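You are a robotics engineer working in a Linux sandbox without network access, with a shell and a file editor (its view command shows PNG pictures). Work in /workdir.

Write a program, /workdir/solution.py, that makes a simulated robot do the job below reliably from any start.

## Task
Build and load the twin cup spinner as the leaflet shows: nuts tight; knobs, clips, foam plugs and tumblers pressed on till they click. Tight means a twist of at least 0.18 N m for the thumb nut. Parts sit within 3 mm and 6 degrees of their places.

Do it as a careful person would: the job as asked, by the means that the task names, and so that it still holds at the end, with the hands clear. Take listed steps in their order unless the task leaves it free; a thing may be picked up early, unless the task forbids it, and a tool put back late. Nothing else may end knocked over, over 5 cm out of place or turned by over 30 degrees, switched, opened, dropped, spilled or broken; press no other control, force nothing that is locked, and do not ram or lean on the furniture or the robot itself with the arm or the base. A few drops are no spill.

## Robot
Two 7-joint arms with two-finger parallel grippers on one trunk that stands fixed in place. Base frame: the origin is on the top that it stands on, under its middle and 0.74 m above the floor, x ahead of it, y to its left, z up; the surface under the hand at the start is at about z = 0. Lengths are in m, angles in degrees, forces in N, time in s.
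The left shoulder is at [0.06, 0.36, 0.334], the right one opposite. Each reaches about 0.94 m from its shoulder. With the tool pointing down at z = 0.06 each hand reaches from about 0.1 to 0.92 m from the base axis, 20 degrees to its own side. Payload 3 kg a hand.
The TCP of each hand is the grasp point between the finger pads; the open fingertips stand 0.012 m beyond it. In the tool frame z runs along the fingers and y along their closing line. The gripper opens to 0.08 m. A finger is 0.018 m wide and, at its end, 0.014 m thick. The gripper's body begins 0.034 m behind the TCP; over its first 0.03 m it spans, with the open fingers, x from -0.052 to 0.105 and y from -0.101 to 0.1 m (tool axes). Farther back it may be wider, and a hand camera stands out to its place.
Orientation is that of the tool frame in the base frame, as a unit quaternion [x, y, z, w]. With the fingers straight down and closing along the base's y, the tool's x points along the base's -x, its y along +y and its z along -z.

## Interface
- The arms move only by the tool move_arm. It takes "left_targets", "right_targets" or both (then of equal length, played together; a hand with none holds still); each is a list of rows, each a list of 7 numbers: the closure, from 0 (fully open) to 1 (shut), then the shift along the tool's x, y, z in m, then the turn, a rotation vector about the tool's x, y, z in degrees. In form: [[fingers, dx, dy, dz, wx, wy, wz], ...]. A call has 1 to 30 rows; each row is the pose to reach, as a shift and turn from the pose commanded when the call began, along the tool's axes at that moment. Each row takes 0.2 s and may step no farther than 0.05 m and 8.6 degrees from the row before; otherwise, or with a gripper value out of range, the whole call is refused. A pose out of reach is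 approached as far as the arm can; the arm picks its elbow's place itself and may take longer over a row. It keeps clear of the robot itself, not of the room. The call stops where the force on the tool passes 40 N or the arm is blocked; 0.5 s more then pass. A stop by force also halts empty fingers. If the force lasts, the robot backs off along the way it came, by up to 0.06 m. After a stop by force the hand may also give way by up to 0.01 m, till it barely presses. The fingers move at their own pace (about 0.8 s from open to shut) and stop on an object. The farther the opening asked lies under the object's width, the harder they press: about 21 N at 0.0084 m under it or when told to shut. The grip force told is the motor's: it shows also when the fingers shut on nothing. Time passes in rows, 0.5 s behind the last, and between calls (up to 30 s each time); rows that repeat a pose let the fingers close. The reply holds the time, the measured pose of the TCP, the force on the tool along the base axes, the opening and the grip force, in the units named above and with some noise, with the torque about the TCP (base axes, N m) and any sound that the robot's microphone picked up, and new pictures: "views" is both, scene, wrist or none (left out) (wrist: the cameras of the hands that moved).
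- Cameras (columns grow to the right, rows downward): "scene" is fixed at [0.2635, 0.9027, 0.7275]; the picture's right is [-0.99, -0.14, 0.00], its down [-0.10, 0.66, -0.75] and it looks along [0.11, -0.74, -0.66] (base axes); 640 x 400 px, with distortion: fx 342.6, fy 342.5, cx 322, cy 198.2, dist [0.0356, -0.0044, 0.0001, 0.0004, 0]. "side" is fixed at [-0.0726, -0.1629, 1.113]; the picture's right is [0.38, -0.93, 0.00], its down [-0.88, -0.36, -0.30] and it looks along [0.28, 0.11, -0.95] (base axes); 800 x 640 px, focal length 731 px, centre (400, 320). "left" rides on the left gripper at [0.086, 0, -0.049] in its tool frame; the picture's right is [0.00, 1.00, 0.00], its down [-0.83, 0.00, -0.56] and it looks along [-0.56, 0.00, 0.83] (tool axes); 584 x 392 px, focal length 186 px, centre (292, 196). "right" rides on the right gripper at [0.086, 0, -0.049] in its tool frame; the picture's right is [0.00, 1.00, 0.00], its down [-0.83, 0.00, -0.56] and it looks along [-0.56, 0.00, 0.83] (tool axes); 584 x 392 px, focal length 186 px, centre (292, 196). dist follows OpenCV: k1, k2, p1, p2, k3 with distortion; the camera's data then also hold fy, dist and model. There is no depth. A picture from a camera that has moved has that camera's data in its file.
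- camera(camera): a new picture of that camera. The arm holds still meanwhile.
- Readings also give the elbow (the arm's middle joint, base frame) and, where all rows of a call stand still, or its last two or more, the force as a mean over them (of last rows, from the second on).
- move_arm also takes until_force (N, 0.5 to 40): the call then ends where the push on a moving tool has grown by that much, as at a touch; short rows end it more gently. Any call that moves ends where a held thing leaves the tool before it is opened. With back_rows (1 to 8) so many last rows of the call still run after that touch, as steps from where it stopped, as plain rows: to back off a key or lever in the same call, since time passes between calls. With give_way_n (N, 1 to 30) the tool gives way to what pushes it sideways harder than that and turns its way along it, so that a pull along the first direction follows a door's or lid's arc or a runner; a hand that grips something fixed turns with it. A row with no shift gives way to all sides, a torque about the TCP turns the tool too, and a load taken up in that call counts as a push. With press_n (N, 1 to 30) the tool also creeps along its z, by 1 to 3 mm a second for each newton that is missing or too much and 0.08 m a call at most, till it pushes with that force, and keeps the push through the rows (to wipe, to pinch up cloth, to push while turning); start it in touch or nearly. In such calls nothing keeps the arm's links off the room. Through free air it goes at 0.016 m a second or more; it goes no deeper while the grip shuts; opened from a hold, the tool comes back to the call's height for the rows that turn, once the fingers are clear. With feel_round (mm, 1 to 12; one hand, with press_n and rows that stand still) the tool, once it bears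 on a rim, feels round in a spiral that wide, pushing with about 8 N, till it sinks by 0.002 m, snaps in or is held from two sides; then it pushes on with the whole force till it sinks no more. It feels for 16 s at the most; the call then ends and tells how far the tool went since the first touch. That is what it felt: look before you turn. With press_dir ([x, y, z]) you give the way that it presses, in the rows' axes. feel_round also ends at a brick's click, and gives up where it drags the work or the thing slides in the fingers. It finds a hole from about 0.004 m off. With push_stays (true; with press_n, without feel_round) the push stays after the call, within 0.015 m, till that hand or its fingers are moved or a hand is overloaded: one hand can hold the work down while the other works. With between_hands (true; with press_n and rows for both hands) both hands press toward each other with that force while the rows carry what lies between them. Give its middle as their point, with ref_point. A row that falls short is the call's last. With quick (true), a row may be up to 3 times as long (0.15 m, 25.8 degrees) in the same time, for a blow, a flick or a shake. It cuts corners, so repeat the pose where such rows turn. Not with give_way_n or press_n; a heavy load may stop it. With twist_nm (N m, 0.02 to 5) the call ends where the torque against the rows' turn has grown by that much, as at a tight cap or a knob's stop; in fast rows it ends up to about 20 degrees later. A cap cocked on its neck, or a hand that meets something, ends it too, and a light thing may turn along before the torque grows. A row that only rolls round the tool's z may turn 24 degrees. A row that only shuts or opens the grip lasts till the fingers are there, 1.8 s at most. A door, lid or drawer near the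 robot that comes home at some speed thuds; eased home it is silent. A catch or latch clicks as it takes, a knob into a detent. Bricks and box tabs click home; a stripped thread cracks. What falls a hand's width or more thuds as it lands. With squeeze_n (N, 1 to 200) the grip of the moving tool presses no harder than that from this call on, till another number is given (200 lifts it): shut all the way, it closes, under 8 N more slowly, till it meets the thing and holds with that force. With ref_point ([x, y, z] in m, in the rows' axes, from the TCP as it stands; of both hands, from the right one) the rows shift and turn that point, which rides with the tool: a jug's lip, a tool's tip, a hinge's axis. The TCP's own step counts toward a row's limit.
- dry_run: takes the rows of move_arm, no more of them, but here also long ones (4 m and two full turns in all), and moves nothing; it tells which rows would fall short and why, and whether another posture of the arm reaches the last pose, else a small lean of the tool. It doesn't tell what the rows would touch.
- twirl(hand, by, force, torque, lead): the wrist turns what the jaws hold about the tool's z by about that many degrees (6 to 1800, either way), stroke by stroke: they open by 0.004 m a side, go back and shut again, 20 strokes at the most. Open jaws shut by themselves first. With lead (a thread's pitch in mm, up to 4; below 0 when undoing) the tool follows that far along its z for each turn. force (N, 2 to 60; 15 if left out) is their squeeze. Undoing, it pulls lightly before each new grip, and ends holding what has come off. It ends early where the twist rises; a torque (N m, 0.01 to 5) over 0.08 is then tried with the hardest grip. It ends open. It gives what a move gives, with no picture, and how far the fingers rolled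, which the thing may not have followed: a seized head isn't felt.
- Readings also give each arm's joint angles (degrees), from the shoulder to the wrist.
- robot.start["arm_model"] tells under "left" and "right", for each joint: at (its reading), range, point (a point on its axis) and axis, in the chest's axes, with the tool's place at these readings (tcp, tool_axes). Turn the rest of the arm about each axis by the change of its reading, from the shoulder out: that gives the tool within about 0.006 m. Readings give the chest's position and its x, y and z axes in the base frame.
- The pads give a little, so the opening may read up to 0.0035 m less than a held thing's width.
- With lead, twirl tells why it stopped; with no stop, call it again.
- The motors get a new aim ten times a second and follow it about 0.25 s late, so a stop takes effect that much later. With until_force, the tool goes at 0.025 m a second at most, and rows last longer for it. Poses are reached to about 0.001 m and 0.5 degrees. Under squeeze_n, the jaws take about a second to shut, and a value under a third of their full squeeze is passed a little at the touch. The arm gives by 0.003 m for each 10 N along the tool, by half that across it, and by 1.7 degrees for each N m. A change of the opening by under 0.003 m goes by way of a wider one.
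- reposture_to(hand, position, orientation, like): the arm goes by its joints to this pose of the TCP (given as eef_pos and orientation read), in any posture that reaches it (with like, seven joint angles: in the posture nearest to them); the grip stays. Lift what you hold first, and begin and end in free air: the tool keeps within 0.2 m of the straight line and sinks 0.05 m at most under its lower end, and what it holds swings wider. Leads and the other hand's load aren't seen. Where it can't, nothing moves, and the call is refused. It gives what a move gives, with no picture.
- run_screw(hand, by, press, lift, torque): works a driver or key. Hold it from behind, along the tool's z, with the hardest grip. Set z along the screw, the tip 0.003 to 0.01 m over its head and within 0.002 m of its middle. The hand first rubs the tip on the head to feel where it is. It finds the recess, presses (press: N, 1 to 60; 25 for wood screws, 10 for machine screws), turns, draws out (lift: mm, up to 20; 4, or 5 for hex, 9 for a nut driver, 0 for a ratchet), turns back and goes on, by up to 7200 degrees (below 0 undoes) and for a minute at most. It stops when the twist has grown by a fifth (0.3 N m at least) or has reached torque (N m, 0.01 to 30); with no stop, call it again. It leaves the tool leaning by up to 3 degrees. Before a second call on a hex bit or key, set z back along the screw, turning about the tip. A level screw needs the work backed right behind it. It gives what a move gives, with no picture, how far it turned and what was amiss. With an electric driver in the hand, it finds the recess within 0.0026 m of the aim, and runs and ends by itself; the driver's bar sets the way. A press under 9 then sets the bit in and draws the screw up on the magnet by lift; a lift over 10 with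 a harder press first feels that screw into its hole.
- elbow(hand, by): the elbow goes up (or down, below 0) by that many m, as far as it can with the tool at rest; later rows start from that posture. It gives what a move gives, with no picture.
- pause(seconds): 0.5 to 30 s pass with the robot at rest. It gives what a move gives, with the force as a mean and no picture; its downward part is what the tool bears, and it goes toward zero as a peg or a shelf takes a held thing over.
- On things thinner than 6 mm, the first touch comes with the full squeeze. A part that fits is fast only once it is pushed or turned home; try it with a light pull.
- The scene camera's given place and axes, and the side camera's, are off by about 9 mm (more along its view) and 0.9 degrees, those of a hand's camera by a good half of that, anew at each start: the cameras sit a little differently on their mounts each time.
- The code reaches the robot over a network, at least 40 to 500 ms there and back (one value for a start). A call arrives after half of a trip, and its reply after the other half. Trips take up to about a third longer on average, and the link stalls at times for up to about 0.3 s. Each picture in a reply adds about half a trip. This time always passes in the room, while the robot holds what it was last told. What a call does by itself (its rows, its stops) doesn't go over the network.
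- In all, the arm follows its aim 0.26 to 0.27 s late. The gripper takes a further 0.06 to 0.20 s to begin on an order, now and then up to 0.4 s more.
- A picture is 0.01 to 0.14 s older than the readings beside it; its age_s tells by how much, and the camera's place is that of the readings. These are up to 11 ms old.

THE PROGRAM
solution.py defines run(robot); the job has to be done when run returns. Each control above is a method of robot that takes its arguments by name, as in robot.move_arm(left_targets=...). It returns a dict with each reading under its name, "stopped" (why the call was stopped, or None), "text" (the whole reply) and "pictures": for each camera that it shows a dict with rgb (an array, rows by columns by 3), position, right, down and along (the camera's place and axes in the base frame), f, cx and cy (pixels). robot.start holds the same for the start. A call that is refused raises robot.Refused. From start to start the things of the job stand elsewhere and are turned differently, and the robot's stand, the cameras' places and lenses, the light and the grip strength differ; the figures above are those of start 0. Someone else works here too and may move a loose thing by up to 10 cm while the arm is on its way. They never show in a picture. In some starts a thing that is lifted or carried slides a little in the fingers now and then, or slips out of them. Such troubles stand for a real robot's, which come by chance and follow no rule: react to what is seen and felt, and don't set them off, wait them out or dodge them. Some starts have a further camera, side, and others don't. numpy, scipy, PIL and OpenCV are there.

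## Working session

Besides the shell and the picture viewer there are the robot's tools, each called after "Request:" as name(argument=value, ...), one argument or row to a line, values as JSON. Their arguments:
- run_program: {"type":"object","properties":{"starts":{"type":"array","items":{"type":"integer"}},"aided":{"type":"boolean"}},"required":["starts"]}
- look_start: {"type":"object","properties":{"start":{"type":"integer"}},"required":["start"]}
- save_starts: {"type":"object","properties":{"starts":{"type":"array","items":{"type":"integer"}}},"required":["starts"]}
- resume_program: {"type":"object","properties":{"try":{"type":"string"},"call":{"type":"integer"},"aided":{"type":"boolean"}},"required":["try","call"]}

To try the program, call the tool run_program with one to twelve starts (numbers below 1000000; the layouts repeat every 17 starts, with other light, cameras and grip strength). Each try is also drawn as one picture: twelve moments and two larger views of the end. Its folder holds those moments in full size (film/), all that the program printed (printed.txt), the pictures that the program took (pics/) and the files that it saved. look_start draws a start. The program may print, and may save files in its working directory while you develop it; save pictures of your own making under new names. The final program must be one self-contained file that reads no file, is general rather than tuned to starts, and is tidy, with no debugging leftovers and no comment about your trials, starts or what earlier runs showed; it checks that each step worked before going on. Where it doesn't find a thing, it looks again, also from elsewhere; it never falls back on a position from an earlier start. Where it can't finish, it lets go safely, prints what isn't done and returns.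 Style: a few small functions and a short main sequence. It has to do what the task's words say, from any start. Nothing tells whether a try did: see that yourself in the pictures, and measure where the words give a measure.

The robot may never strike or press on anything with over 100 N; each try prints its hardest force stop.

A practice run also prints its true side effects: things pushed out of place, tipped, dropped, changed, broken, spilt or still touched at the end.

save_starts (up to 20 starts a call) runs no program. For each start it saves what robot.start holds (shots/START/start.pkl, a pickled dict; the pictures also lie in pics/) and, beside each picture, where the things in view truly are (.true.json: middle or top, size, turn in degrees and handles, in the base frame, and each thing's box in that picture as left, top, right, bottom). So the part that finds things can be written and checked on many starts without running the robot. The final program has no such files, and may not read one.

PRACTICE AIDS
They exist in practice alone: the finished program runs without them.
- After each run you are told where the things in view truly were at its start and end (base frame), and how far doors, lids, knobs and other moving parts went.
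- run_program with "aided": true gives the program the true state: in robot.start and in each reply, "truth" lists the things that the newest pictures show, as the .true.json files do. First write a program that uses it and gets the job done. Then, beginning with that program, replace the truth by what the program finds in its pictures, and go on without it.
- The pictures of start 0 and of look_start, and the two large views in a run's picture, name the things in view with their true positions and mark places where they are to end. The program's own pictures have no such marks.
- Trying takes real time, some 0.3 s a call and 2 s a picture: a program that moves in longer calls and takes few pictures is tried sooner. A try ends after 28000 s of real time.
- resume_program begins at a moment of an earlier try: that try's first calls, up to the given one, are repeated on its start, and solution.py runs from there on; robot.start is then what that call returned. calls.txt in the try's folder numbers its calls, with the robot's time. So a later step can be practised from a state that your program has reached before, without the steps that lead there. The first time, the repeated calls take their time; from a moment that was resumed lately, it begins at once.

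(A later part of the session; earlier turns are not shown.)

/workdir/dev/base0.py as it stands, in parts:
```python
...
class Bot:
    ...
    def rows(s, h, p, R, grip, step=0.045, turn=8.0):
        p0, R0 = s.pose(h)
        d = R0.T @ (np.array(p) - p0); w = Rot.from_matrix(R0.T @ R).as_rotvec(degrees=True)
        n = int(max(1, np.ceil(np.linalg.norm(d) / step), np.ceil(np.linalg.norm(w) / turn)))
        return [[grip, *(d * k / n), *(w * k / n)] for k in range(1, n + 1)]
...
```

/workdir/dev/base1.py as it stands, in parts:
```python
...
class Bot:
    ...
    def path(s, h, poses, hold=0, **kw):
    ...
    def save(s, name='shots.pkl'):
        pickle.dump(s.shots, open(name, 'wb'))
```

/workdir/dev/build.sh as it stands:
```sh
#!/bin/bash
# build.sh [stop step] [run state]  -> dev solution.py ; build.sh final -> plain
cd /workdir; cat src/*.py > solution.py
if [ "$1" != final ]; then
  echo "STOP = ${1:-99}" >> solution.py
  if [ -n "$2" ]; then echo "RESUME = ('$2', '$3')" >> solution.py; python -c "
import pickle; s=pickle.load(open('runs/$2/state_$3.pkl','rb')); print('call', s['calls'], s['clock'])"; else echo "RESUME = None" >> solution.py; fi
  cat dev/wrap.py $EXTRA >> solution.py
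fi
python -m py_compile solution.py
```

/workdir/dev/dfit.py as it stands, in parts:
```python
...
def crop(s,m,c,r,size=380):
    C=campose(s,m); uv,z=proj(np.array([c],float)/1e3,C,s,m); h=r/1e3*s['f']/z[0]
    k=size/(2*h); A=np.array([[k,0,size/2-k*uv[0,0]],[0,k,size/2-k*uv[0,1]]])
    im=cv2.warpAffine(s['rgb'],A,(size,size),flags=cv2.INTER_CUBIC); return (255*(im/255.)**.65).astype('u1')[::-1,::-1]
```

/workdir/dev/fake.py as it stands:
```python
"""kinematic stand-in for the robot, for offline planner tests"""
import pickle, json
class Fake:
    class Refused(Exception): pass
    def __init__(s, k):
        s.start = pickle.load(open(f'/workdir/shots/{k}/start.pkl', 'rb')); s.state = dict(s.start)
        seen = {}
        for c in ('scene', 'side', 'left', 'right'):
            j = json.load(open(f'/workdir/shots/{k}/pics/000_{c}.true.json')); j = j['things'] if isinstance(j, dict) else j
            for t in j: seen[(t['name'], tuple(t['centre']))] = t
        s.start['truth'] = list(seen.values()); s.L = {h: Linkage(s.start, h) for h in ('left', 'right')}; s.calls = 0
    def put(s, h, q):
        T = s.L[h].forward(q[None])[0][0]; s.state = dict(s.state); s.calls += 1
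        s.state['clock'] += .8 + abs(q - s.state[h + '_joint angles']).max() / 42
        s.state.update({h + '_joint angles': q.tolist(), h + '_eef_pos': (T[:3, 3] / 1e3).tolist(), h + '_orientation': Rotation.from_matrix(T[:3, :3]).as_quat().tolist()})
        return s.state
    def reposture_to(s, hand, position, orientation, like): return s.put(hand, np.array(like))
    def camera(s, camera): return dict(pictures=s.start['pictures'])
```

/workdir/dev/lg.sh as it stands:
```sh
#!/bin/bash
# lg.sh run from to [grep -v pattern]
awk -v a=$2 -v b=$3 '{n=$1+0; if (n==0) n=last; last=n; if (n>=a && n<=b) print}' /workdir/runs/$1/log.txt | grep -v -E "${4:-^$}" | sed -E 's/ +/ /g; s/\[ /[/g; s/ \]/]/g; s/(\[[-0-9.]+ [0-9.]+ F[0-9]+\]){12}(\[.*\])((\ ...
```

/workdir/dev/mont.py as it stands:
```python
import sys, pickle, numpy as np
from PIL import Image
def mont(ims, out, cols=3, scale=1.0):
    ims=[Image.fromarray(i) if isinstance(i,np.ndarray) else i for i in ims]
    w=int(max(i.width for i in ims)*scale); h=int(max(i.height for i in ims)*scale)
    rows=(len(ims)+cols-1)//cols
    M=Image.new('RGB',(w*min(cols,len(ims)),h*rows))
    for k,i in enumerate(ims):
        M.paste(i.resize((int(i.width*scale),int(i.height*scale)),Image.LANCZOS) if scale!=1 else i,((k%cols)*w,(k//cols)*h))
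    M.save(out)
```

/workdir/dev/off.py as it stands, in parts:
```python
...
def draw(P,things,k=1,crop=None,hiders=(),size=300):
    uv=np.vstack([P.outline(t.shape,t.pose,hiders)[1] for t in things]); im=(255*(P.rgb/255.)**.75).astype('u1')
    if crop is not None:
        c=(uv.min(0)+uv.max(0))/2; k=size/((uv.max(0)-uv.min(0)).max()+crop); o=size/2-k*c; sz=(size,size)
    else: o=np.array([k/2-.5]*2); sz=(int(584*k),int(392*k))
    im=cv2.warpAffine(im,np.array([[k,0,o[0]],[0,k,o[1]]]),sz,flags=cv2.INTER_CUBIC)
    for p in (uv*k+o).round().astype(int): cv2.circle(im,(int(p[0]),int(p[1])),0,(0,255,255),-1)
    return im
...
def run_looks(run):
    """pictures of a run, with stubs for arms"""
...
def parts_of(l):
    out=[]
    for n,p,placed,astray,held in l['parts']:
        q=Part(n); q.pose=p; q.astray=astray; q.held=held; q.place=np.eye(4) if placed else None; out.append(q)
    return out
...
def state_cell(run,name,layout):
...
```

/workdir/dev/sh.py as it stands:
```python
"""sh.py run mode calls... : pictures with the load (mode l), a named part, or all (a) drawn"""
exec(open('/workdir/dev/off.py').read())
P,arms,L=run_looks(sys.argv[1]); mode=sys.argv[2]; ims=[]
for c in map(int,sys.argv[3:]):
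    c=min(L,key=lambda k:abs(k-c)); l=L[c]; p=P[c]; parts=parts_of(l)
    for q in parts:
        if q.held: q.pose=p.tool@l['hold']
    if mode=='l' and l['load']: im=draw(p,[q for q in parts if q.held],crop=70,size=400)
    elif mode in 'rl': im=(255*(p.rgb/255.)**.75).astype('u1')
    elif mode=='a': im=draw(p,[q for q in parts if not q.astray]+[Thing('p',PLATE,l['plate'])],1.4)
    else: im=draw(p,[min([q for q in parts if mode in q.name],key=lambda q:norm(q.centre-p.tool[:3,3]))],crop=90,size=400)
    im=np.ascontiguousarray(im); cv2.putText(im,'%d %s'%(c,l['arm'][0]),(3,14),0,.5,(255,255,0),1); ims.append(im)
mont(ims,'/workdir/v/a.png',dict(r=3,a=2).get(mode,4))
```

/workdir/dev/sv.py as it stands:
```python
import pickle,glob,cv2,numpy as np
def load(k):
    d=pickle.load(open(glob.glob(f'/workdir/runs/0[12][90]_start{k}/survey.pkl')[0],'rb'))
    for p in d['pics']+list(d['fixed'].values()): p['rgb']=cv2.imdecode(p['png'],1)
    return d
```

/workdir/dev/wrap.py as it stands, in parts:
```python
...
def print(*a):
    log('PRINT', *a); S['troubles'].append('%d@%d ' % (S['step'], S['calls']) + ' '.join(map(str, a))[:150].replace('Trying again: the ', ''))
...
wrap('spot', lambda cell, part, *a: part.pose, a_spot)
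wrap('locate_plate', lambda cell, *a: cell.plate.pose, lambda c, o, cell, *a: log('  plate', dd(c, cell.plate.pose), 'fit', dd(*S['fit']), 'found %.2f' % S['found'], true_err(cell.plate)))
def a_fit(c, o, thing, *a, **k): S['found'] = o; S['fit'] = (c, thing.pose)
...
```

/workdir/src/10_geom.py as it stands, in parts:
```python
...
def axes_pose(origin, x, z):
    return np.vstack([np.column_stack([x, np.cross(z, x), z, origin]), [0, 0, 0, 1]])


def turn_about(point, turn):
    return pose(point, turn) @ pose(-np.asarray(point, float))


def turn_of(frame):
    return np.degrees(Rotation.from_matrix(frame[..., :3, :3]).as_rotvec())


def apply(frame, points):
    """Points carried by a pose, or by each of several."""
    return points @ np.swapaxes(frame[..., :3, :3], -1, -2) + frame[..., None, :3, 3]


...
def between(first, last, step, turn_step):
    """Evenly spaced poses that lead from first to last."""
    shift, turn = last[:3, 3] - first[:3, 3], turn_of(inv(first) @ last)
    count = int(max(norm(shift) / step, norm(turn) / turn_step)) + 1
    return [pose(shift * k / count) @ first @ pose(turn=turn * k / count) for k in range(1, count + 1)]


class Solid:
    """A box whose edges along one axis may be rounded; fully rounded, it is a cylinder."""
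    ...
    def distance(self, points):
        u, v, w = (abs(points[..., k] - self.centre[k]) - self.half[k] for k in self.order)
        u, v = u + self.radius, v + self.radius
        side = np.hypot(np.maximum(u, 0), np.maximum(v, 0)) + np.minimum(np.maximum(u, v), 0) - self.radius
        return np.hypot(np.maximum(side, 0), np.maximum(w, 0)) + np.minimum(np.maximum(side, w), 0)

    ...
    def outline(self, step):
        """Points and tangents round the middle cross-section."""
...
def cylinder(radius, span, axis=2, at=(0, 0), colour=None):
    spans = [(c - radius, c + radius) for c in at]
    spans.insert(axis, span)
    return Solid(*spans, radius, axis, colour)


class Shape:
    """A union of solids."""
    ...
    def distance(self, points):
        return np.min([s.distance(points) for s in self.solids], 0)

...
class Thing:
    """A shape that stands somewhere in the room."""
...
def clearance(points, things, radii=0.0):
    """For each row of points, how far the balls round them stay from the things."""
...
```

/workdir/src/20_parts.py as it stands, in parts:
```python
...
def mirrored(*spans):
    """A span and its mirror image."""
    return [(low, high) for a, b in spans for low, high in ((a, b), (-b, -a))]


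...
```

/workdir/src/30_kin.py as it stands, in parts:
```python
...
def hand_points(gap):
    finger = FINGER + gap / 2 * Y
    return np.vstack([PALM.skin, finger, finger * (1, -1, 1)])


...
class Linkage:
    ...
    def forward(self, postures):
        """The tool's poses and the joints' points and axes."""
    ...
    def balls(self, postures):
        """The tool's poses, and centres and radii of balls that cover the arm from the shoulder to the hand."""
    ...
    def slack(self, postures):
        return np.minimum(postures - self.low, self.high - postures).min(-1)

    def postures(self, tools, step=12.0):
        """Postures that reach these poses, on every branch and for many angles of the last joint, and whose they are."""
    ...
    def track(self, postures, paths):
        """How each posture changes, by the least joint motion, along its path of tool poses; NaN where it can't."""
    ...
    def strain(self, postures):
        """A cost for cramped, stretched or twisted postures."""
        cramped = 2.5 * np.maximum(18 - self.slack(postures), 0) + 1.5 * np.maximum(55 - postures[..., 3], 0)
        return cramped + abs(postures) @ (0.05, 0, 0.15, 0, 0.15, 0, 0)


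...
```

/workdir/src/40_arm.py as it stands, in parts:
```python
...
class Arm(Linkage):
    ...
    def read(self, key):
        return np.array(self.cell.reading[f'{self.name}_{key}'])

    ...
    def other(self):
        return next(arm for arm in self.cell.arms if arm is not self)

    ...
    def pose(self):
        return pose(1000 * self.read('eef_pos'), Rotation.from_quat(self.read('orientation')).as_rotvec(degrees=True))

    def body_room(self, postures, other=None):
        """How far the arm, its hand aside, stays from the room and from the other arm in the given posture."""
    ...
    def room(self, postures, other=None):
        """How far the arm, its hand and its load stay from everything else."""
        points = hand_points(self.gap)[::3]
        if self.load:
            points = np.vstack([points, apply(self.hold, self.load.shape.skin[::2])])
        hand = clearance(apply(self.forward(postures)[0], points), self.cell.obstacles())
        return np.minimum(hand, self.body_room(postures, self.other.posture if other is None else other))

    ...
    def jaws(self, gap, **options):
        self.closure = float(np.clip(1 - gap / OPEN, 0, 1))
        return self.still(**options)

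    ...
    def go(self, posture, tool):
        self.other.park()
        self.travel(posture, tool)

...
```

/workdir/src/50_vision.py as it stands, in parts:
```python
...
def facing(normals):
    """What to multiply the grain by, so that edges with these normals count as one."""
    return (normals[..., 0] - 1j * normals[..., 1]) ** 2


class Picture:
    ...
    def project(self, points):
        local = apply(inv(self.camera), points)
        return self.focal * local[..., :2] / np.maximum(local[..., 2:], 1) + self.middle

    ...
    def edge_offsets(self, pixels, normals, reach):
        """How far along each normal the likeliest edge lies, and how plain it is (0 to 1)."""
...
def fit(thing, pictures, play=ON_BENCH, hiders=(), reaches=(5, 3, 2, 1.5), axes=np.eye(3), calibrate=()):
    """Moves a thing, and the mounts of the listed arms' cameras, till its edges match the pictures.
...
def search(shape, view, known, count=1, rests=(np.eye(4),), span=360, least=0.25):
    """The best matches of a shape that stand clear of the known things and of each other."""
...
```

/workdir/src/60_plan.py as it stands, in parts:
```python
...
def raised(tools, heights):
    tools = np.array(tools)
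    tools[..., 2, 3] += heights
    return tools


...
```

Request:
resume_program(
  try="025_start18",
  call=52,
)

```text
start 18: the program ran to its end; ended at 233 s after 73 calls; force stops 2, the hardest at 40 N; side effects: none; picture: runs/027_start18/film.png
truly, at the start (base frame, m): spinner base plate middle [0.288, 0.081, 0.01], turned -76.0 degrees; support bridge middle [0.31, 0.501, 0.021], turned -86.0 degrees; spinner motor middle [0.218, 0.377, 0.048], turned -62.0 degrees; bearing saddle middle [0.469, 0.437, 0.015], turned -106.0 degrees; drip tray middle [0.183, -0.233, 0.008], turned -109.0 degrees; pink collar arm middle [0.446, -0.23, 0.027], turned -178.0 degrees; spinner motor middle [0.321, 0.4, 0.048], turned -89.0 degrees; bearing saddle middle [0.485, 0.504, 0.015], turned -115.0 degrees; drip tray middle [0.325, -0.227, 0.008], turned -80.0 degrees; green collar arm middle [0.504, -0.228, 0.027], turned 2.0 degrees; speed knob middle [0.482, 0.2, 0.009], turned -110.0 degrees; keeper clip middle [0.483, 0.313, 0.027], turned -87.0 degrees; pink foam plug middle [0.247, -0.373, 0.064], turned -128.0 degrees; black skinny tumbler middle [0.333, -0.444, 0.065], turned -108.0 degrees; speed knob middle [0.4, 0.394, 0.009], turned -102.0 degrees; keeper clip middle [0.513, 0.379, 0.027], turned -129.0 degrees
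truly, at the end (base frame, m): spinner base plate middle [0.317, 0.095, 0.01], turned -84.0 degrees; support bridge middle [0.31, 0.501, 0.021], turned -86.0 degrees; spinner motor middle [0.218, 0.377, 0.048], turned -62.0 degrees; bearing saddle middle [0.469, 0.437, 0.015], turned -106.0 degrees; drip tray middle [0.183, -0.233, 0.008], turned -109.0 degrees; pink collar arm middle [0.446, -0.23, 0.027], turned -178.0 degrees; spinner motor middle [0.321, 0.4, 0.048], turned -89.0 degrees; bearing saddle middle [0.485, 0.504, 0.015], turned -115.0 degrees; drip tray middle [0.325, -0.227, 0.008], turned -80.0 degrees; green collar arm middle [0.504, -0.228, 0.027], turned 2.0 degrees; speed knob middle [0.482, 0.2, 0.009], turned -110.0 degrees; keeper clip middle [0.483, 0.313, 0.027], turned -87.0 degrees; pink foam plug middle [0.247, -0.373, 0.064], turned -128.0 degrees; black skinny tumbler middle [0.333, -0.444, 0.065], turned -108.0 degrees; speed knob middle [0.4, 0.394, 0.009], turned -102.0 degrees; keeper clip middle [0.513, 0.379, 0.027], turned -129.0 degrees
F [-2.7  1.3 -7.1] T [ 0.1  0.3 -0.2] 
(0, 0, 5) [-0.4 -0.7  0.9] F [ -4.6   2.7 -12.7] T [0.5 0.4 0.2] 
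(0, 0, 7) [-0.2  0.1  3.3] F [  0.8  -1.2 -12.3] T [0.5 0.6 0.1] 
(0, 4, 7) [1.5 4.1 3.1] F [  4.   -2.9 -12.7] T [ 0.2 -0.6 -0.2] 
(0, 10, 7) [ 1.7 10.1  3.4] F [  6.4  -3.9 -12.3] T [-0.1 -0.5 -0.1] 
(0, 20, 7) [ 1.1 18.4  3.7] F [  6.3  -3.5 -11.8] T [-0.9 -0.4  0. ] 
(0, 20, 0) [ 0.2 19.9  0.2] F [ 7.9 -3.9 -5.7] T [-1.  -1.1  0.6] 
(0, 23, 0) [-0.  21.2  0.2] F [ 8.4 -7.6 -2. ] T [-0.5 -1.   0.1] 
(0, 26, 0) [-0.2 24.   0. ] F [  7.1 -11.7   1.8] T [-0.4  0.2  0.2] 
(0, 30, 0) [ 0.4 29.3  0. ] F [ 1.2 -8.5 -2.3] T [-0.5 -0.7 -0.7] 
[-0.2 0.4 0.0/0.0]
plate right cost 10 tilt 30 gap 22 width 6 at [-170.   60.   25.] 5.3 42.5 [-2.2  8.5  0.2]
(0, 0, 1.5) [0. 0. 0.] F [ 1.3  6.6 -0.3] T [ 0.4  0.3 -0.1] 
(0, 0, 3) [-0.5 -1.1  0. ] F [-0.5  3.9 -7. ] T [ 0.6 -0.3 -0.3] 
(0, 0, 5) [-0.4 -2.5  0.2] F [ -3.8   3.2 -11.8] T [-0.1 -0.3 -0.3] 
(0, 0, 7) [0.7 0.7 3.5] F [  4.5  -2.2 -13.3] T [-0.9 -0.5 -0.3] 
(0, 4, 7) [0.1 4.  4. ] F [  6.5  -2.2 -12.6] T [-0.7 -0.5 -0.3] 
(0, 10, 7) [-0.4  9.4  4.5] F [  5.   -0.8 -12.7] T [-0.5 -0.6  0.4] 
(0, 20, 7) [ 0.  19.5  4.3] F [  5.3  -1.4 -12.4] T [-0.8 -0.2  0.6] 
(0, 20, 0) [-0.3 19.4  0. ] F [ 5.7 -4.5 -6. ] T [-0.8 -1.3  0.6] 
(0, 23, 0) [-0.6 20.9  0.2] F [ 5.7 -9.  -3.8] T [-0.6 -1.  -0.1] 
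(0, 26, 0) [-0.2 24.4  0. ] F [ 4.3 -8.9 -2.1] T [-1.7  0.7  0.2] 
(0, 30, 0) [ 0.2 26.2  0.3] F [ 1.1 -1.1 -1.1] T [-0.  -0.3  0.2] STOP
[6.4 6.4 0.0/-4.5]
plate right cost -4 tilt 0 gap 22 width 6 at [-15.   0.  23.] 0.2 30.3 [ 0.3 -0.   0.2]
(0, 0, 2) [-1.3 -0.7  2.5] F [ 0.4 -0.3  0.8] T [ 0.1 -0.2 -0.1] 
(0, 0, 4) [ 0.8 -0.1  3.9] F [ 0.7  0.2 -0.3] T [0.3 0.1 0. ] 
(0, 0, 6) [-0.2 -0.1  6.4] F [-0.6 -0.6  0.7] T [ 0.   0.  -0.1] 
(0, 0, 8) [-0.2 -0.2  7.6] F [ 0.5  0.6 -0.1] T [ 0.1 -0.  -0.1] 
(0, 0, 10) [0.1 0.9 9.7] F [ 0.6 -0.4 -0.1] T [0.3 0.1 0.2] 
(0, 6, 10) [ 0.1  5.5 11. ] F [-0.1 -0.5 -0.2] T [0.1 0.3 0. ] 
(0, 6, 3) [0.4 6.1 2.7] F [ 0.1 -0.3 -0.3] T [-0.3  0.2  0.1] 
(0, 9, 3) [-0.3  9.   2.1] F [-0.1  0.3 -0.4] T [ 0.1 -0.  -0.2] 
(0, 12, 3) [-0.5 10.4  2.9] F [-2.9 -4.6 -1.8] T [-0.5  0.2  0.2] 
(0, 12, 0) [-0.5 10.4  2.9] F [-0.2 -6.3  5.6] T [-0.3  0.1  0.4] 
(0, 15, 0) [-0.7 10.6  2.4] F [  0.8 -14.    9.3] T [-0.6 -0.   0.3] 
(0, 18, 0) [-2.1 10.8  2.7] F [-0.6  0.1  0. ] T [ 0.1 -0.6  0.3] STOP
[6.4 6.4 0.0/-4.5]
step 0 cpu 5 MB 101 | 0@79 right hand met something | 0@84 right hand met something
```

```bash
cd /workdir
cat > /tmp/x1.py <<'EOF'
def make_room(cell, origin):
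    out = []; rng = np.random.default_rng(1); fix = cell.fixtures[1:]
    for arm in cell.arms:
        arm.jaws(45); n = 0
        for it in range(600):
            f = cell.fixtures[[2, 3, 4][it % 3]]; az = np.radians(rng.uniform(-75, 75)); d = np.array([np.cos(az), np.sin(az), 0])
            R = pose(turn=rng.uniform(0, 360) * Z) @ pose(turn=rng.choice([-45, -30, -15, 0, 15, 30, 45, 60]) * Y) @ axes_pose(0 * Z, -X, -Z); z = rng.choice([22, 30, 45, 70, 110])
            T = np.array([pose(f.pose[:3, 3] + r * d + z * Z) @ R for r in np.arange(400, 60, -3.)])
            c = clearance(apply(T, hand_points(45)), fix); k = np.argmax(c < 0)
            if k < 26: continue
            T = T[k - 26:k + 2]; path = np.array([pose(30 * d + (270 - z) * Z) @ T[0], raised(T[0], 100), T[0], T[10], T[20]])
            q, which = arm.postures(path[:1]); 
            if not len(q): continue
            q = q[np.argsort(arm.strain(q))[:8]]; tr = arm.track(q, np.tile(path[1:], (len(q), 1, 1, 1))); ok = (arm.slack(tr).min(1) > 8) & (arm.room(q, arm.other.home) > 30)
            if not ok.any(): continue
            try: arm.go(q[ok][0], path[0])
            except Trouble: continue
            st = inv(arm.pose) @ np.r_[path[1:2], T]; rows = np.c_[np.full(len(st), arm.closure), st[:, :3, 3] / 1000, turn_of(st)].tolist()
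            out.append(dict(arm=arm.name, q=arm.posture, other=arm.other.posture, T=np.r_[path[1:2], T], text=cell.robot.dry_run(**{arm.name + '_targets': rows})['text'])); n += 1
            if n == 60: break
    pickle.dump(out, open('dry.pkl', 'wb')); builtins.print(len(out), *[o['text'][:300] for o in out[:3]], sep='\n')
    raise KeyboardInterrupt
EOF
EXTRA=/tmp/x1.py dev/build.sh 99 025_start18 00
```

```text
call 52 110.7
```

Request:
resume_program(
  try="025_start18",
  call=52,
)

```text
start 18: the program ran to its end; ended at 842 s after 334 calls; force stops 0; side effects: none; picture: runs/028_start18/film.png
truly, at the start (base frame, m): spinner base plate middle [0.288, 0.081, 0.01], turned -76.0 degrees; support bridge middle [0.31, 0.501, 0.021], turned -86.0 degrees; spinner motor middle [0.218, 0.377, 0.048], turned -62.0 degrees; bearing saddle middle [0.469, 0.437, 0.015], turned -106.0 degrees; drip tray middle [0.183, -0.233, 0.008], turned -109.0 degrees; pink collar arm middle [0.446, -0.23, 0.027], turned -178.0 degrees; spinner motor middle [0.321, 0.4, 0.048], turned -89.0 degrees; bearing saddle middle [0.485, 0.504, 0.015], turned -115.0 degrees; drip tray middle [0.325, -0.227, 0.008], turned -80.0 degrees; green collar arm middle [0.504, -0.228, 0.027], turned 2.0 degrees; speed knob middle [0.482, 0.2, 0.009], turned -110.0 degrees; keeper clip middle [0.483, 0.313, 0.027], turned -87.0 degrees; pink foam plug middle [0.247, -0.373, 0.064], turned -128.0 degrees; black skinny tumbler middle [0.333, -0.444, 0.065], turned -108.0 degrees; speed knob middle [0.4, 0.394, 0.009], turned -102.0 degrees; keeper clip middle [0.513, 0.379, 0.027], turned -129.0 degrees
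truly, at the end (base frame, m): spinner base plate middle [0.288, 0.081, 0.01], turned -76.0 degrees; support bridge middle [0.31, 0.501, 0.021], turned -86.0 degrees; spinner motor middle [0.218, 0.377, 0.048], turned -62.0 degrees; bearing saddle middle [0.469, 0.437, 0.015], turned -106.0 degrees; drip tray middle [0.183, -0.233, 0.008], turned -109.0 degrees; pink collar arm middle [0.446, -0.23, 0.027], turned -178.0 degrees; spinner motor middle [0.321, 0.4, 0.048], turned -89.0 degrees; bearing saddle middle [0.485, 0.504, 0.015], turned -115.0 degrees; drip tray middle [0.325, -0.227, 0.008], turned -80.0 degrees; green collar arm middle [0.504, -0.228, 0.027], turned 2.0 degrees; speed knob middle [0.482, 0.2, 0.009], turned -110.0 degrees; keeper clip middle [0.483, 0.313, 0.027], turned -87.0 degrees; pink foam plug middle [0.247, -0.373, 0.064], turned -128.0 degrees; black skinny tumbler middle [0.333, -0.444, 0.065], turned -108.0 degrees; speed knob middle [0.4, 0.394, 0.009], turned -102.0 degrees; keeper clip middle [0.513, 0.379, 0.027], turned -129.0 degrees
resumed, posture off by [0.0, 0.0]
120
left hand would fall short: row 13, 14, 15, 16, 17, 18, 19, 20, 21, 22, 23, 24, 25, 26, 27, 28, 29 (row 13: the arm would meet the robot's body; short by 0.004 m and 0.0 degrees; no clear posture reaches the last pose from here; it does with the tool turned by [7.0, 1.0, 13.0] degrees about the base
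left hand would fall short: row 29 (row 29: the arm would meet the other arm; short by 0.004 m and 0.0 degrees; no clear posture reaches the last pose from here; it does with the tool turned by [-14.0, -6.0, 3.0] degrees about the base axes)
every row is in reach
step 0 cpu 63 MB 102 |
```

```bash
cd /workdir; cat > /tmp/c4.py <<'EOF'
exec(open('/workdir/dev/off.py').read())
cell=state_cell('025_start18','00',1); D=pickle.load(open('runs/028_start18/dry.pkl','rb')); rows=[]
for d in D:
    arm=next(a for a in cell.arms if a.name==d['arm']); m=re.search(r'\(row (\d+): ([^;]*); short by ([\d.]+) m and ([\d.]+)',d['text'])
    k=int(m[1])-1 if m else len(d['T'])-1; why=m[2][-12:] if m else 'ok'
    tr=arm.track(d['q'][None],np.array([[t for t in [*between(arm.forward(d['q'][None])[0][0],d['T'][0],40,10),*between(d['T'][0],d['T'][1],40,10),*d['T'][2:max(k,2)]]]]))[0,-1]
    T=d['T'][max(k-1,0)]; H=apply(T,hand_points(45)); cs=[f.shape.distance(apply(inv(f.pose),H)) for f in cell.fixtures[1:]]; j=np.argmin([c.min() for c in cs]); p=hand_points(45)[cs[j].argmin()]
    w=apply(inv(cell.fixtures[1+j].pose),H[cs[j].argmin()][None])[0]
    body=[int(clearance(arm.balls(tr[None])[1][:,4:],cell.fixtures[1:],arm.balls(tr[None])[2][4:])[0])] if np.isfinite(tr).all() else None
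    room=cell.room; cell.room={}; parts=cell.parts; cell.parts=[]; b2=[int(arm.body_room(tr[None])[0]),int(arm.body_room(tr[None],d['other'])[0])] if body else None; cell.room=room; cell.parts=parts
    rows.append((['mast','foot','L','R'][j],arm.name[0],why,k,int(cs[j].min()),p.round().astype(int).tolist(),w.round().astype(int).tolist(),body,b2))
for r in sorted(rows,key=lambda r:(r[0]=='foot',r[0]=='mast',r[0][0].lower()==r[1],-r[4])): 
    if r[4]>9 or r[2]!='ok' and r[4]>5: print(*r)
print(sum(r[4]<=5 for r in rows),len(rows))
EOF
OMP_NUM_THREADS=1 python /tmp/c4.py | sed 's/, /,/g'
```

```text
L r he other arm 0 87 [-53,-8,-95] [136,-56,208] [40] [40,-10]
R l he other arm 1 84 [106,16,-72] [64,130,219] [40] [40,-20]
L r he other arm 0 78 [-53,-15,-95] [138,-5,305] [40] [40,-27]
R l he other arm 0 75 [-30,92,-132] [115,73,242] [40] [40,4]
L r he other arm 0 70 [-30,-92,-132] [122,47,265] [40] [40,-8]
L r he other arm 0 66 [26,-98,-132] [25,-124,220] [40] [40,39]
L r he other arm 7 58 [30,-92,-97] [55,-114,156] [40] [40,1]
L r he other arm 12 47 [26,98,-132] [104,28,185] [40] [40,-6]
L r he other arm 12 46 [-53,-15,-95] [108,-46,125] [36] [36,-5]
L r he other arm 14 41 [21,102,-132] [102,5,232] [40] [40,-11]
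R l he other arm 15 35 [-21,102,-132] [22,93,232] [2] [2,1]
L r robot's body 17 32 [-53,-15,-46] [94,-42,88] [40] [40,8]
L r robot's body 17 32 [-53,-15,-95] [50,-90,125] [40] [40,0]
R l robot's body 17 31 [-20,-100,-34] [59,84,108] [-63] [-63,-63]
R l robot's body 17 31 [-53,-15,-95] [94,39,117] [28] [28,5]
R l he other arm 17 31 [106,16,-72] [78,67,79] [2] [2,-20]
R l robot's body 17 31 [-53,7,-95] [101,-15,108] [-13] [-13,-13]
L r he other arm 16 31 [-21,102,-120] [84,-58,140] [40] [40,-7]
L r he other arm 17 31 [-21,102,-132] [62,-67,189] [33] [33,-35]
R l robot's body 17 30 [-30,92,-132] [97,-30,117] [5] [5,5]
R l robot's body 17 30 [-53,15,-46] [97,25,88] [40] [40,26]
R l robot's body 16 30 [-20,-100,-34] [48,109,40] [40] [40,16]
R l robot's body 17 30 [21,-100,-43] [65,76,147] [40] [40,10]
R l robot's body 15 29 [-6,-102,-34] [54,84,144] [40] [40,23]
R l robot's body 18 28 [20,100,-34] [86,50,68] [40] [40,40]
R l robot's body 18 28 [-21,102,-109] [47,87,131] [40] [40,30]
L r robot's body 18 28 [-21,102,-85] [79,-59,147] [40] [40,-6]
L r robot's body 18 28 [20,100,-34] [78,-61,60] [40] [40,40]
L r robot's body 18 28 [-7,104,-62] [84,-52,132] [40] [40,31]
L r robot's body 18 28 [-26,98,-109] [90,-40,131] [40] [40,14]
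R l robot's body 18 27 [20,100,-34] [44,88,144] [6] [6,6]
L r robot's body 18 27 [21,102,-85] [72,-66,147] [40] [40,26]
R l robot's body 16 26 [-21,-100,-34] [35,90,144] [40] [40,17]
R l he other arm 18 26 [7,104,-62] [94,21,120] [19] [19,-2]
R l robot's body 18 26 [-30,92,-85] [96,7,130] [40] [40,8]
R l robot's body 18 26 [-20,-100,-34] [96,6,68] [40] [40,40]
L r robot's body 17 26 [-9,-22,12] [79,-79,39] [40] [40,40]
R l robot's body 18 25 [7,-104,-132] [94,18,118] [40] [40,40]
R l robot's body 18 25 [21,-100,-34] [90,34,83] [40] [40,16]
L r robot's body 19 25 [-26,98,-109] [82,-51,139] [36] [36,8]
L r robot's body 19 24 [-7,-104,-132] [86,-41,141] [40] [40,40]
L r robot's body 18 24 [-21,-100,-34] [73,-61,62] [40] [40,40]
L r robot's body 18 24 [-20,-100,-34] [74,-59,108] [40] [40,40]
L r robot's body 18 24 [106,-16,-34] [94,-12,105] [40] [40,40]
L r robot's body 20 19 [26,98,-109] [79,-41,143] [40] [40,6]
R l robot's body 21 18 [-21,102,-132] [88,-15,93] [-38] [-38,-38]
R l robot's body 21 18 [-21,102,-132] [58,68,78] [9] [9,9]
L r robot's body 22 17 [106,16,-34] [72,-51,112] [40] [40,24]
L r he other arm 22 16 [106,-16,-34] [87,-3,104] [40] [40,13]
L r robot's body 22 16 [106,16,-34] [78,-37,104] [40] [40,40]
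L r robot's body 22 15 [106,-16,-34] [85,-16,104] [40] [40,40]
R l robot's body 21 14 [26,-98,-132] [65,53,145] [-69] [-69,-69]
L r he other arm 23 14 [21,-102,-132] [46,-59,189] [40] [40,-24]
L r robot's body 21 14 [106,8,-34] [57,-63,144] [40] [40,40]
R l robot's body 22 13 [26,-98,-132] [81,21,143] [40] [40,21]
R l robot's body 22 13 [-26,-98,-132] [12,83,143] [40] [40,11]
L r he other arm 24 10 [106,16,-34] [28,-64,192] [40] [40,-1]
R l robot's body 24 9 [26,-98,-132] [75,29,105] [-48] [-48,-48]
L l robot's body 18 27 [9,-102,-34] [97,-2,134] [40] [40,40]
R r robot's body 16 27 [106,-7,-34] [88,33,154] [40] [40,40]
L l robot's body 19 20 [21,-100,-34] [85,33,57] [40] [40,40]
L l robot's body 21 17 [9,36,12] [75,-73,32] [40] [40,40]
L l robot's body 21 17 [9,-36,12] [86,-54,32] [40] [40,40]
foot l robot's body 12 36 [-32,-35,-132] [121,33,108] [-21] [-21,-21]
56 120
```

```bash
cd /workdir; export OMP_NUM_THREADS=1; python dev/sh.py 025_start27 nut 235 243 247 259 264 276 281 292; cp v/a.png v/b.png; python dev/sh.py 025_start21 nut 313 326 332 338; python -c "
from PIL import Image
a,b=Image.open('v/b.png'),Image.open('v/a.png'); m=Image.new('RGB',(1600,1200)); m.paste(a,(0,0)); m.paste(b,(0,800)); m.resize((1400,1050)).save('v/a.png')"
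```

```text
(no output)
```

View /workdir/v/a.png

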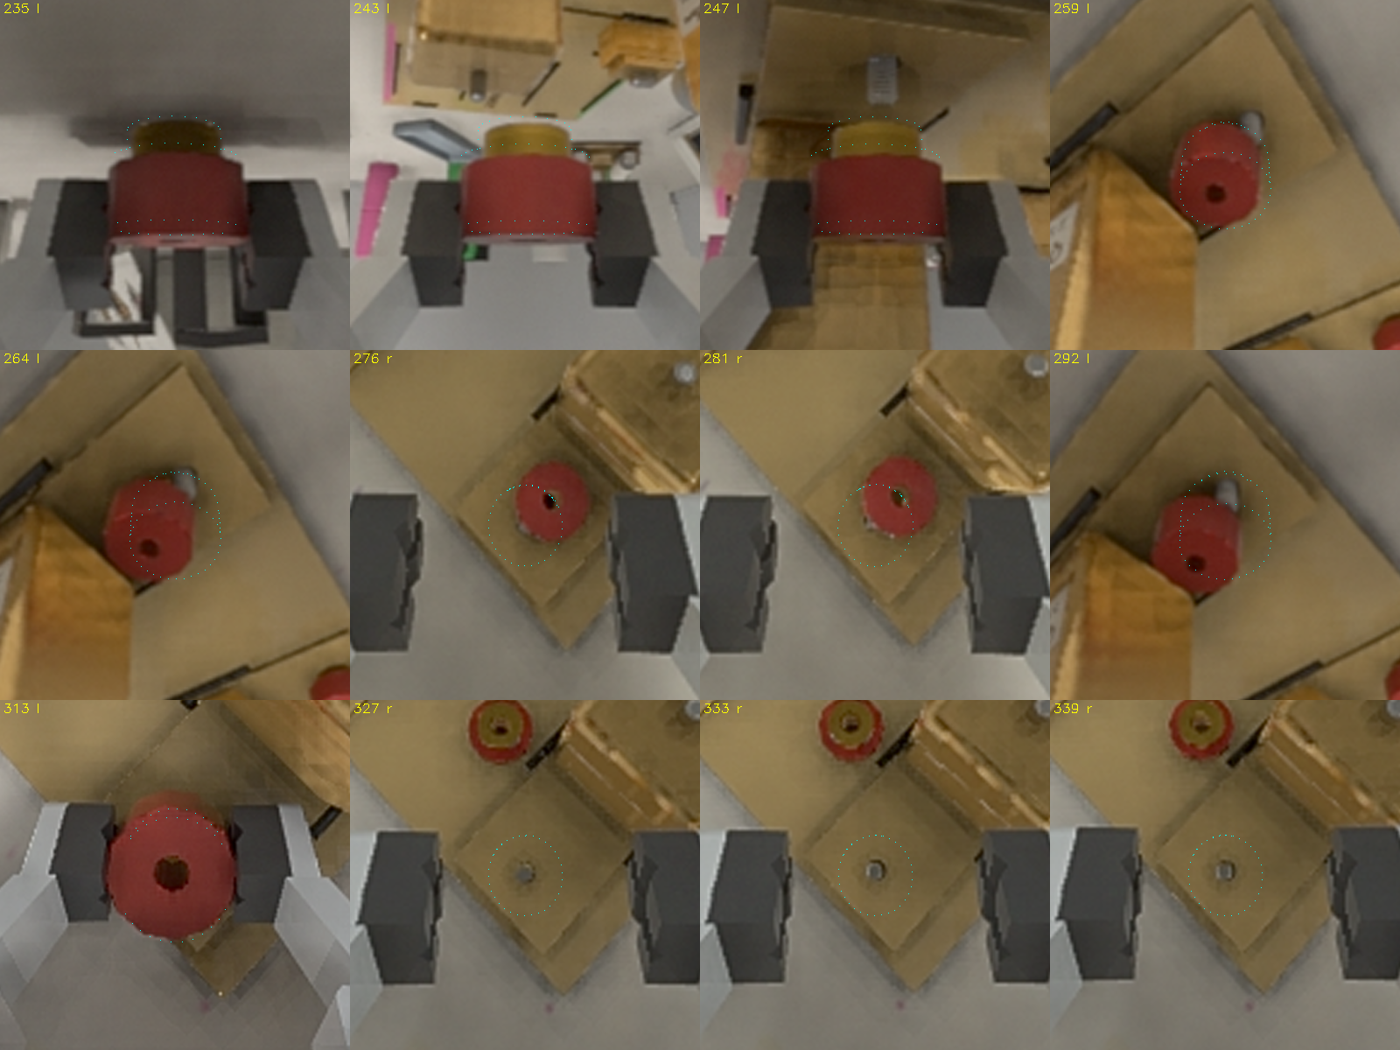

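```bash
cd /workdir; cat > dev/pfit.py <<'EOF'
"""pfit.py name runs... : fits shape parameters to the close pictures of picks"""
exec(open('/workdir/dev/off.py').read())
from scipy.spatial import cKDTree
exec(open('/workdir/dev/models.py').read())
name=sys.argv[1]; make,p0=MODELS[name]; keys=list(p0); p=np.array([p0[k] for k in keys],float); groups=[]
for run in sys.argv[2:]:
    P,arms,L=run_looks(run); cs=list(L)
    for i,c in enumerate(cs):
        if L[c]['load'] and L[c]['load'].endswith(name) and not L[cs[i-1]]['load']:
            ps=parts_of(L[c]); q=next(t for t in ps if t.held); hid=[t for t in ps if not t.held and not t.astray]
            groups+=[([P[cs[i-2]],P[cs[i-1]]],Thing(name,None,q.pose),hid),([P[c]],Thing(name,None,P[c].tool@L[c]['hold']),hid)]
            groups[-1][1].pose=raised(groups[-1][1].pose,q.pose[2,3]-groups[-1][1].pose[2,3])
print(len(groups)//2,'picks')
for it,reach in enumerate((6,5,4,3,3,2,2,2)):
    sh=make(**dict(zip(keys,p))); alt=[make(**dict(zip(keys,p+.3*e))) for e in np.eye(len(p))]; H=np.eye(len(p))*1.; g=np.array([p0[k] for k in keys])-p; F=[]
    for pics,t,hid in groups:
        t.shape=sh; F.append(fit(t,pics,(2,2,0,0,0,2),hid,(reach,))); J=[];r=[];W=[]
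        for P in pics:
            pts,px,n=P.outline(sh,t.pose,hid)
            if len(pts)<8: continue
            o,w=P.edge_offsets(px,n,reach); cols=[]
            for a in alt:
                _,q,m=P.outline(a,t.pose,hid); d,j=cKDTree(np.c_[q,8*facing(m).real,8*facing(m).imag]).query(np.c_[px,8*facing(n).real,8*facing(n).imag]); e=((q[j]-px)*n).sum(1); cols.append(np.where((abs(e)<1.5)&(d<8),e,0)/.3)
            for M in (pose(.3*X),pose(.3*Y),turn_about(t.centre,.3*Z)): cols.append(((P.project(apply(M,pts))-px)*n).sum(1)/.3)
            J.append(np.array(cols).T); r.append(o); W.append(w/(1+(o*2.5/reach)**2))
        if not J: continue
        J,r,W=np.vstack(J),np.concatenate(r),np.concatenate(W); A=J.T*W@J; b=J.T@(W*r); n=len(p); K=A[:n,n:]@inv(A[n:,n:]+.25*np.eye(3)); H+=A[:n,:n]-K@A[n:,:n]; g+=b[:n]-K@b[n:]
    p+=np.linalg.solve(H,g).clip(-1,1)
    if it in(0,7): print('found %.2f'%np.mean(F),dict(zip(keys,p.round(1).tolist())))
print('sd',(3/np.sqrt(np.diag(H))).round(1))
ims=[draw(pics[-1],[t],crop=30,size=390,hiders=hid) for pics,t,hid in groups if len(pics[-1].outline(t.shape,t.pose)[0])>8]; mont(ims[1::2][:4]+ims[::2][:4],f'/workdir/v/f_{name}.png',4)
EOF
cat > dev/models.py <<'EOF'
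MODELS=dict(
 nut=(lambda r0,h0,r,h: Shape(cylinder(r0,(0,h0)),cylinder(r,(h0,h),colour='red'),step=7.),dict(r0=9.5,h0=6,r=12.8,h=19.5)),
 motor=(lambda f0,f1,fw,ft,x0,x1,w,h,sx,sr,sh,cr,cx,cz: Shape(Solid((f0,f1),fw,(0,ft),colour='gold'),Solid((x0,x1),w,(ft,h),2,colour='gold'),cylinder(sr,(h,sh),at=(sx,0),colour='steel'),cylinder(cr,(x1,cx),0,(0,cz),'steel')),
   dict(f0=-62,f1=34,fw=24,ft=3,x0=-8,x1=36,w=23.5,h=85.5,sx=14,sr=3,sh=96,cr=13,cx=62,cz=61.5)),
 bridge=(lambda w,l,t,a0,a1,h0,b0,b1,h1,kw,k0,k1,h2: Shape(Solid(w,l,(0,t),colour='gold'),*(Solid(w,y,(t,h0),colour='gold') for y in mirrored((a0,a1))),*(Solid(w,y,(h0,h1),colour='gold') for y in mirrored((b0,b1))),*(Solid(kw,y,(h1,h2),colour='steel') for y in mirrored((k0,k1)))),
   dict(w=12,l=83,t=3,a0=37,a1=83,h0=28,b0=42,b1=78,h1=34,kw=4,k0=52,k1=68,h2=42)),
 knob=(lambda r,h: Shape(cylinder(r,(0,h),colour='black'),step=7.),dict(r=10.6,h=18)),
 saddle=(lambda w,l,f,i,h: Shape(Solid(w,l,(0,f),colour='white'),*(Solid(w,y,(f,h),colour='white') for y in mirrored((i,l))),step=8.),dict(w=12,l=18,f=14.5,i=11.5,h=30)),
 clip=(lambda w,l,f,i,h: Shape(Solid(w,l,(f,h),colour='black'),*(Solid(w,y,(0,f),colour='black') for y in mirrored((i,l))),step=8.),dict(w=12,l=23,f=46,i=19,h=53)),
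 tray=(lambda l,w,t,h: Shape(Solid(l-1,w-1,(0,2),colour='blue'),*(Solid(l-4,y,(0,h),colour='blue') for y in mirrored((w-t,w))),*(Solid(x,w-4,(0,h),colour='blue') for x in mirrored((l-t,l)))),dict(l=70,w=27,t=2.5,h=16)),
 arm=(lambda s0,s,p0,p1,r,c0,c1,cr: Shape(Solid((s0,p0),s,s,colour='steel'),cylinder(r,(p0,p1),0,colour='white'),cylinder(cr,(c0,c1),0,colour='green')),dict(s0=-85,s=6,p0=-63,p1=85,r=11,c0=10.5,c1=18.5,cr=15)),
 plug=(lambda r,h: Shape(cylinder(r,(0,h),colour='green'),step=12.),dict(r=23,h=126)),
 tumbler=(lambda r,h: Shape(cylinder(r,(0,h),colour='white'),step=12.),dict(r=26.5,h=130)))
EOF
export OMP_NUM_THREADS=1; R="025_start18 025_start20 025_start21 025_start27"; (python dev/pfit.py nut $R; python dev/pfit.py bridge $R) > /tmp/a.txt & python dev/pfit.py motor $R; wait; cat /tmp/a.txt; python -c "
import sys; sys.path.insert(0,'dev'); from mont import mont; from PIL import Image
mont([Image.open(f'v/f_{n}.png').crop((0,0,1560,390)) for n in ('nut','motor','bridge')],'v/a.png',1)"
```

```text
8 picks
found 0.46 {'f0': -61.4, 'f1': 33.0, 'fw': 24.1, 'ft': 3.6, 'x0': -7.0, 'x1': 35.9, 'w': 22.9, 'h': 85.5, 'sx': 14.4, 'sr': 2.8, 'sh': 95.9, 'cr': 12.9, 'cx': 62.2, 'cz': 62.1}
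found 0.67 {'f0': -60.8, 'f1': 32.7, 'fw': 24.1, 'ft': 4.0, 'x0': -5.5, 'x1': 36.7, 'w': 22.8, 'h': 85.2, 'sx': 15.1, 'sr': 2.9, 'sh': 95.7, 'cr': 12.9, 'cx': 62.8, 'cz': 62.3}
sd [0.2 0.4 0.1 0.2 0.2 0.1 0.1 0.1 0.2 0.1 0.2 0.1 0.2 0.1]
6 picks
found 0.71 {'r0': 8.5, 'h0': 7.0, 'r': 12.8, 'h': 20.2}
found 0.84 {'r0': 8.0, 'h0': 7.8, 'r': 12.8, 'h': 20.6}
sd [0.5 0.4 0.1 0.2]
4 picks
found 0.56 {'w': 11.8, 'l': 83.0, 't': 3.7, 'a0': 37.3, 'a1': 82.9, 'h0': 28.0, 'b0': 42.2, 'b1': 77.9, 'h1': 34.1, 'kw': 3.9, 'k0': 52.3, 'k1': 68.0, 'h2': 41.9}
found 0.74 {'w': 11.8, 'l': 83.1, 't': 4.0, 'a0': 37.7, 'a1': 83.1, 'h0': 28.0, 'b0': 42.6, 'b1': 78.1, 'h1': 34.1, 'kw': 3.9, 'k0': 52.5, 'k1': 68.4, 'h2': 41.8}
sd [0.1 0.2 0.1 0.1 0.2 0.1 0.2 0.2 0.1 0.1 0.2 0.2 0.1]
```

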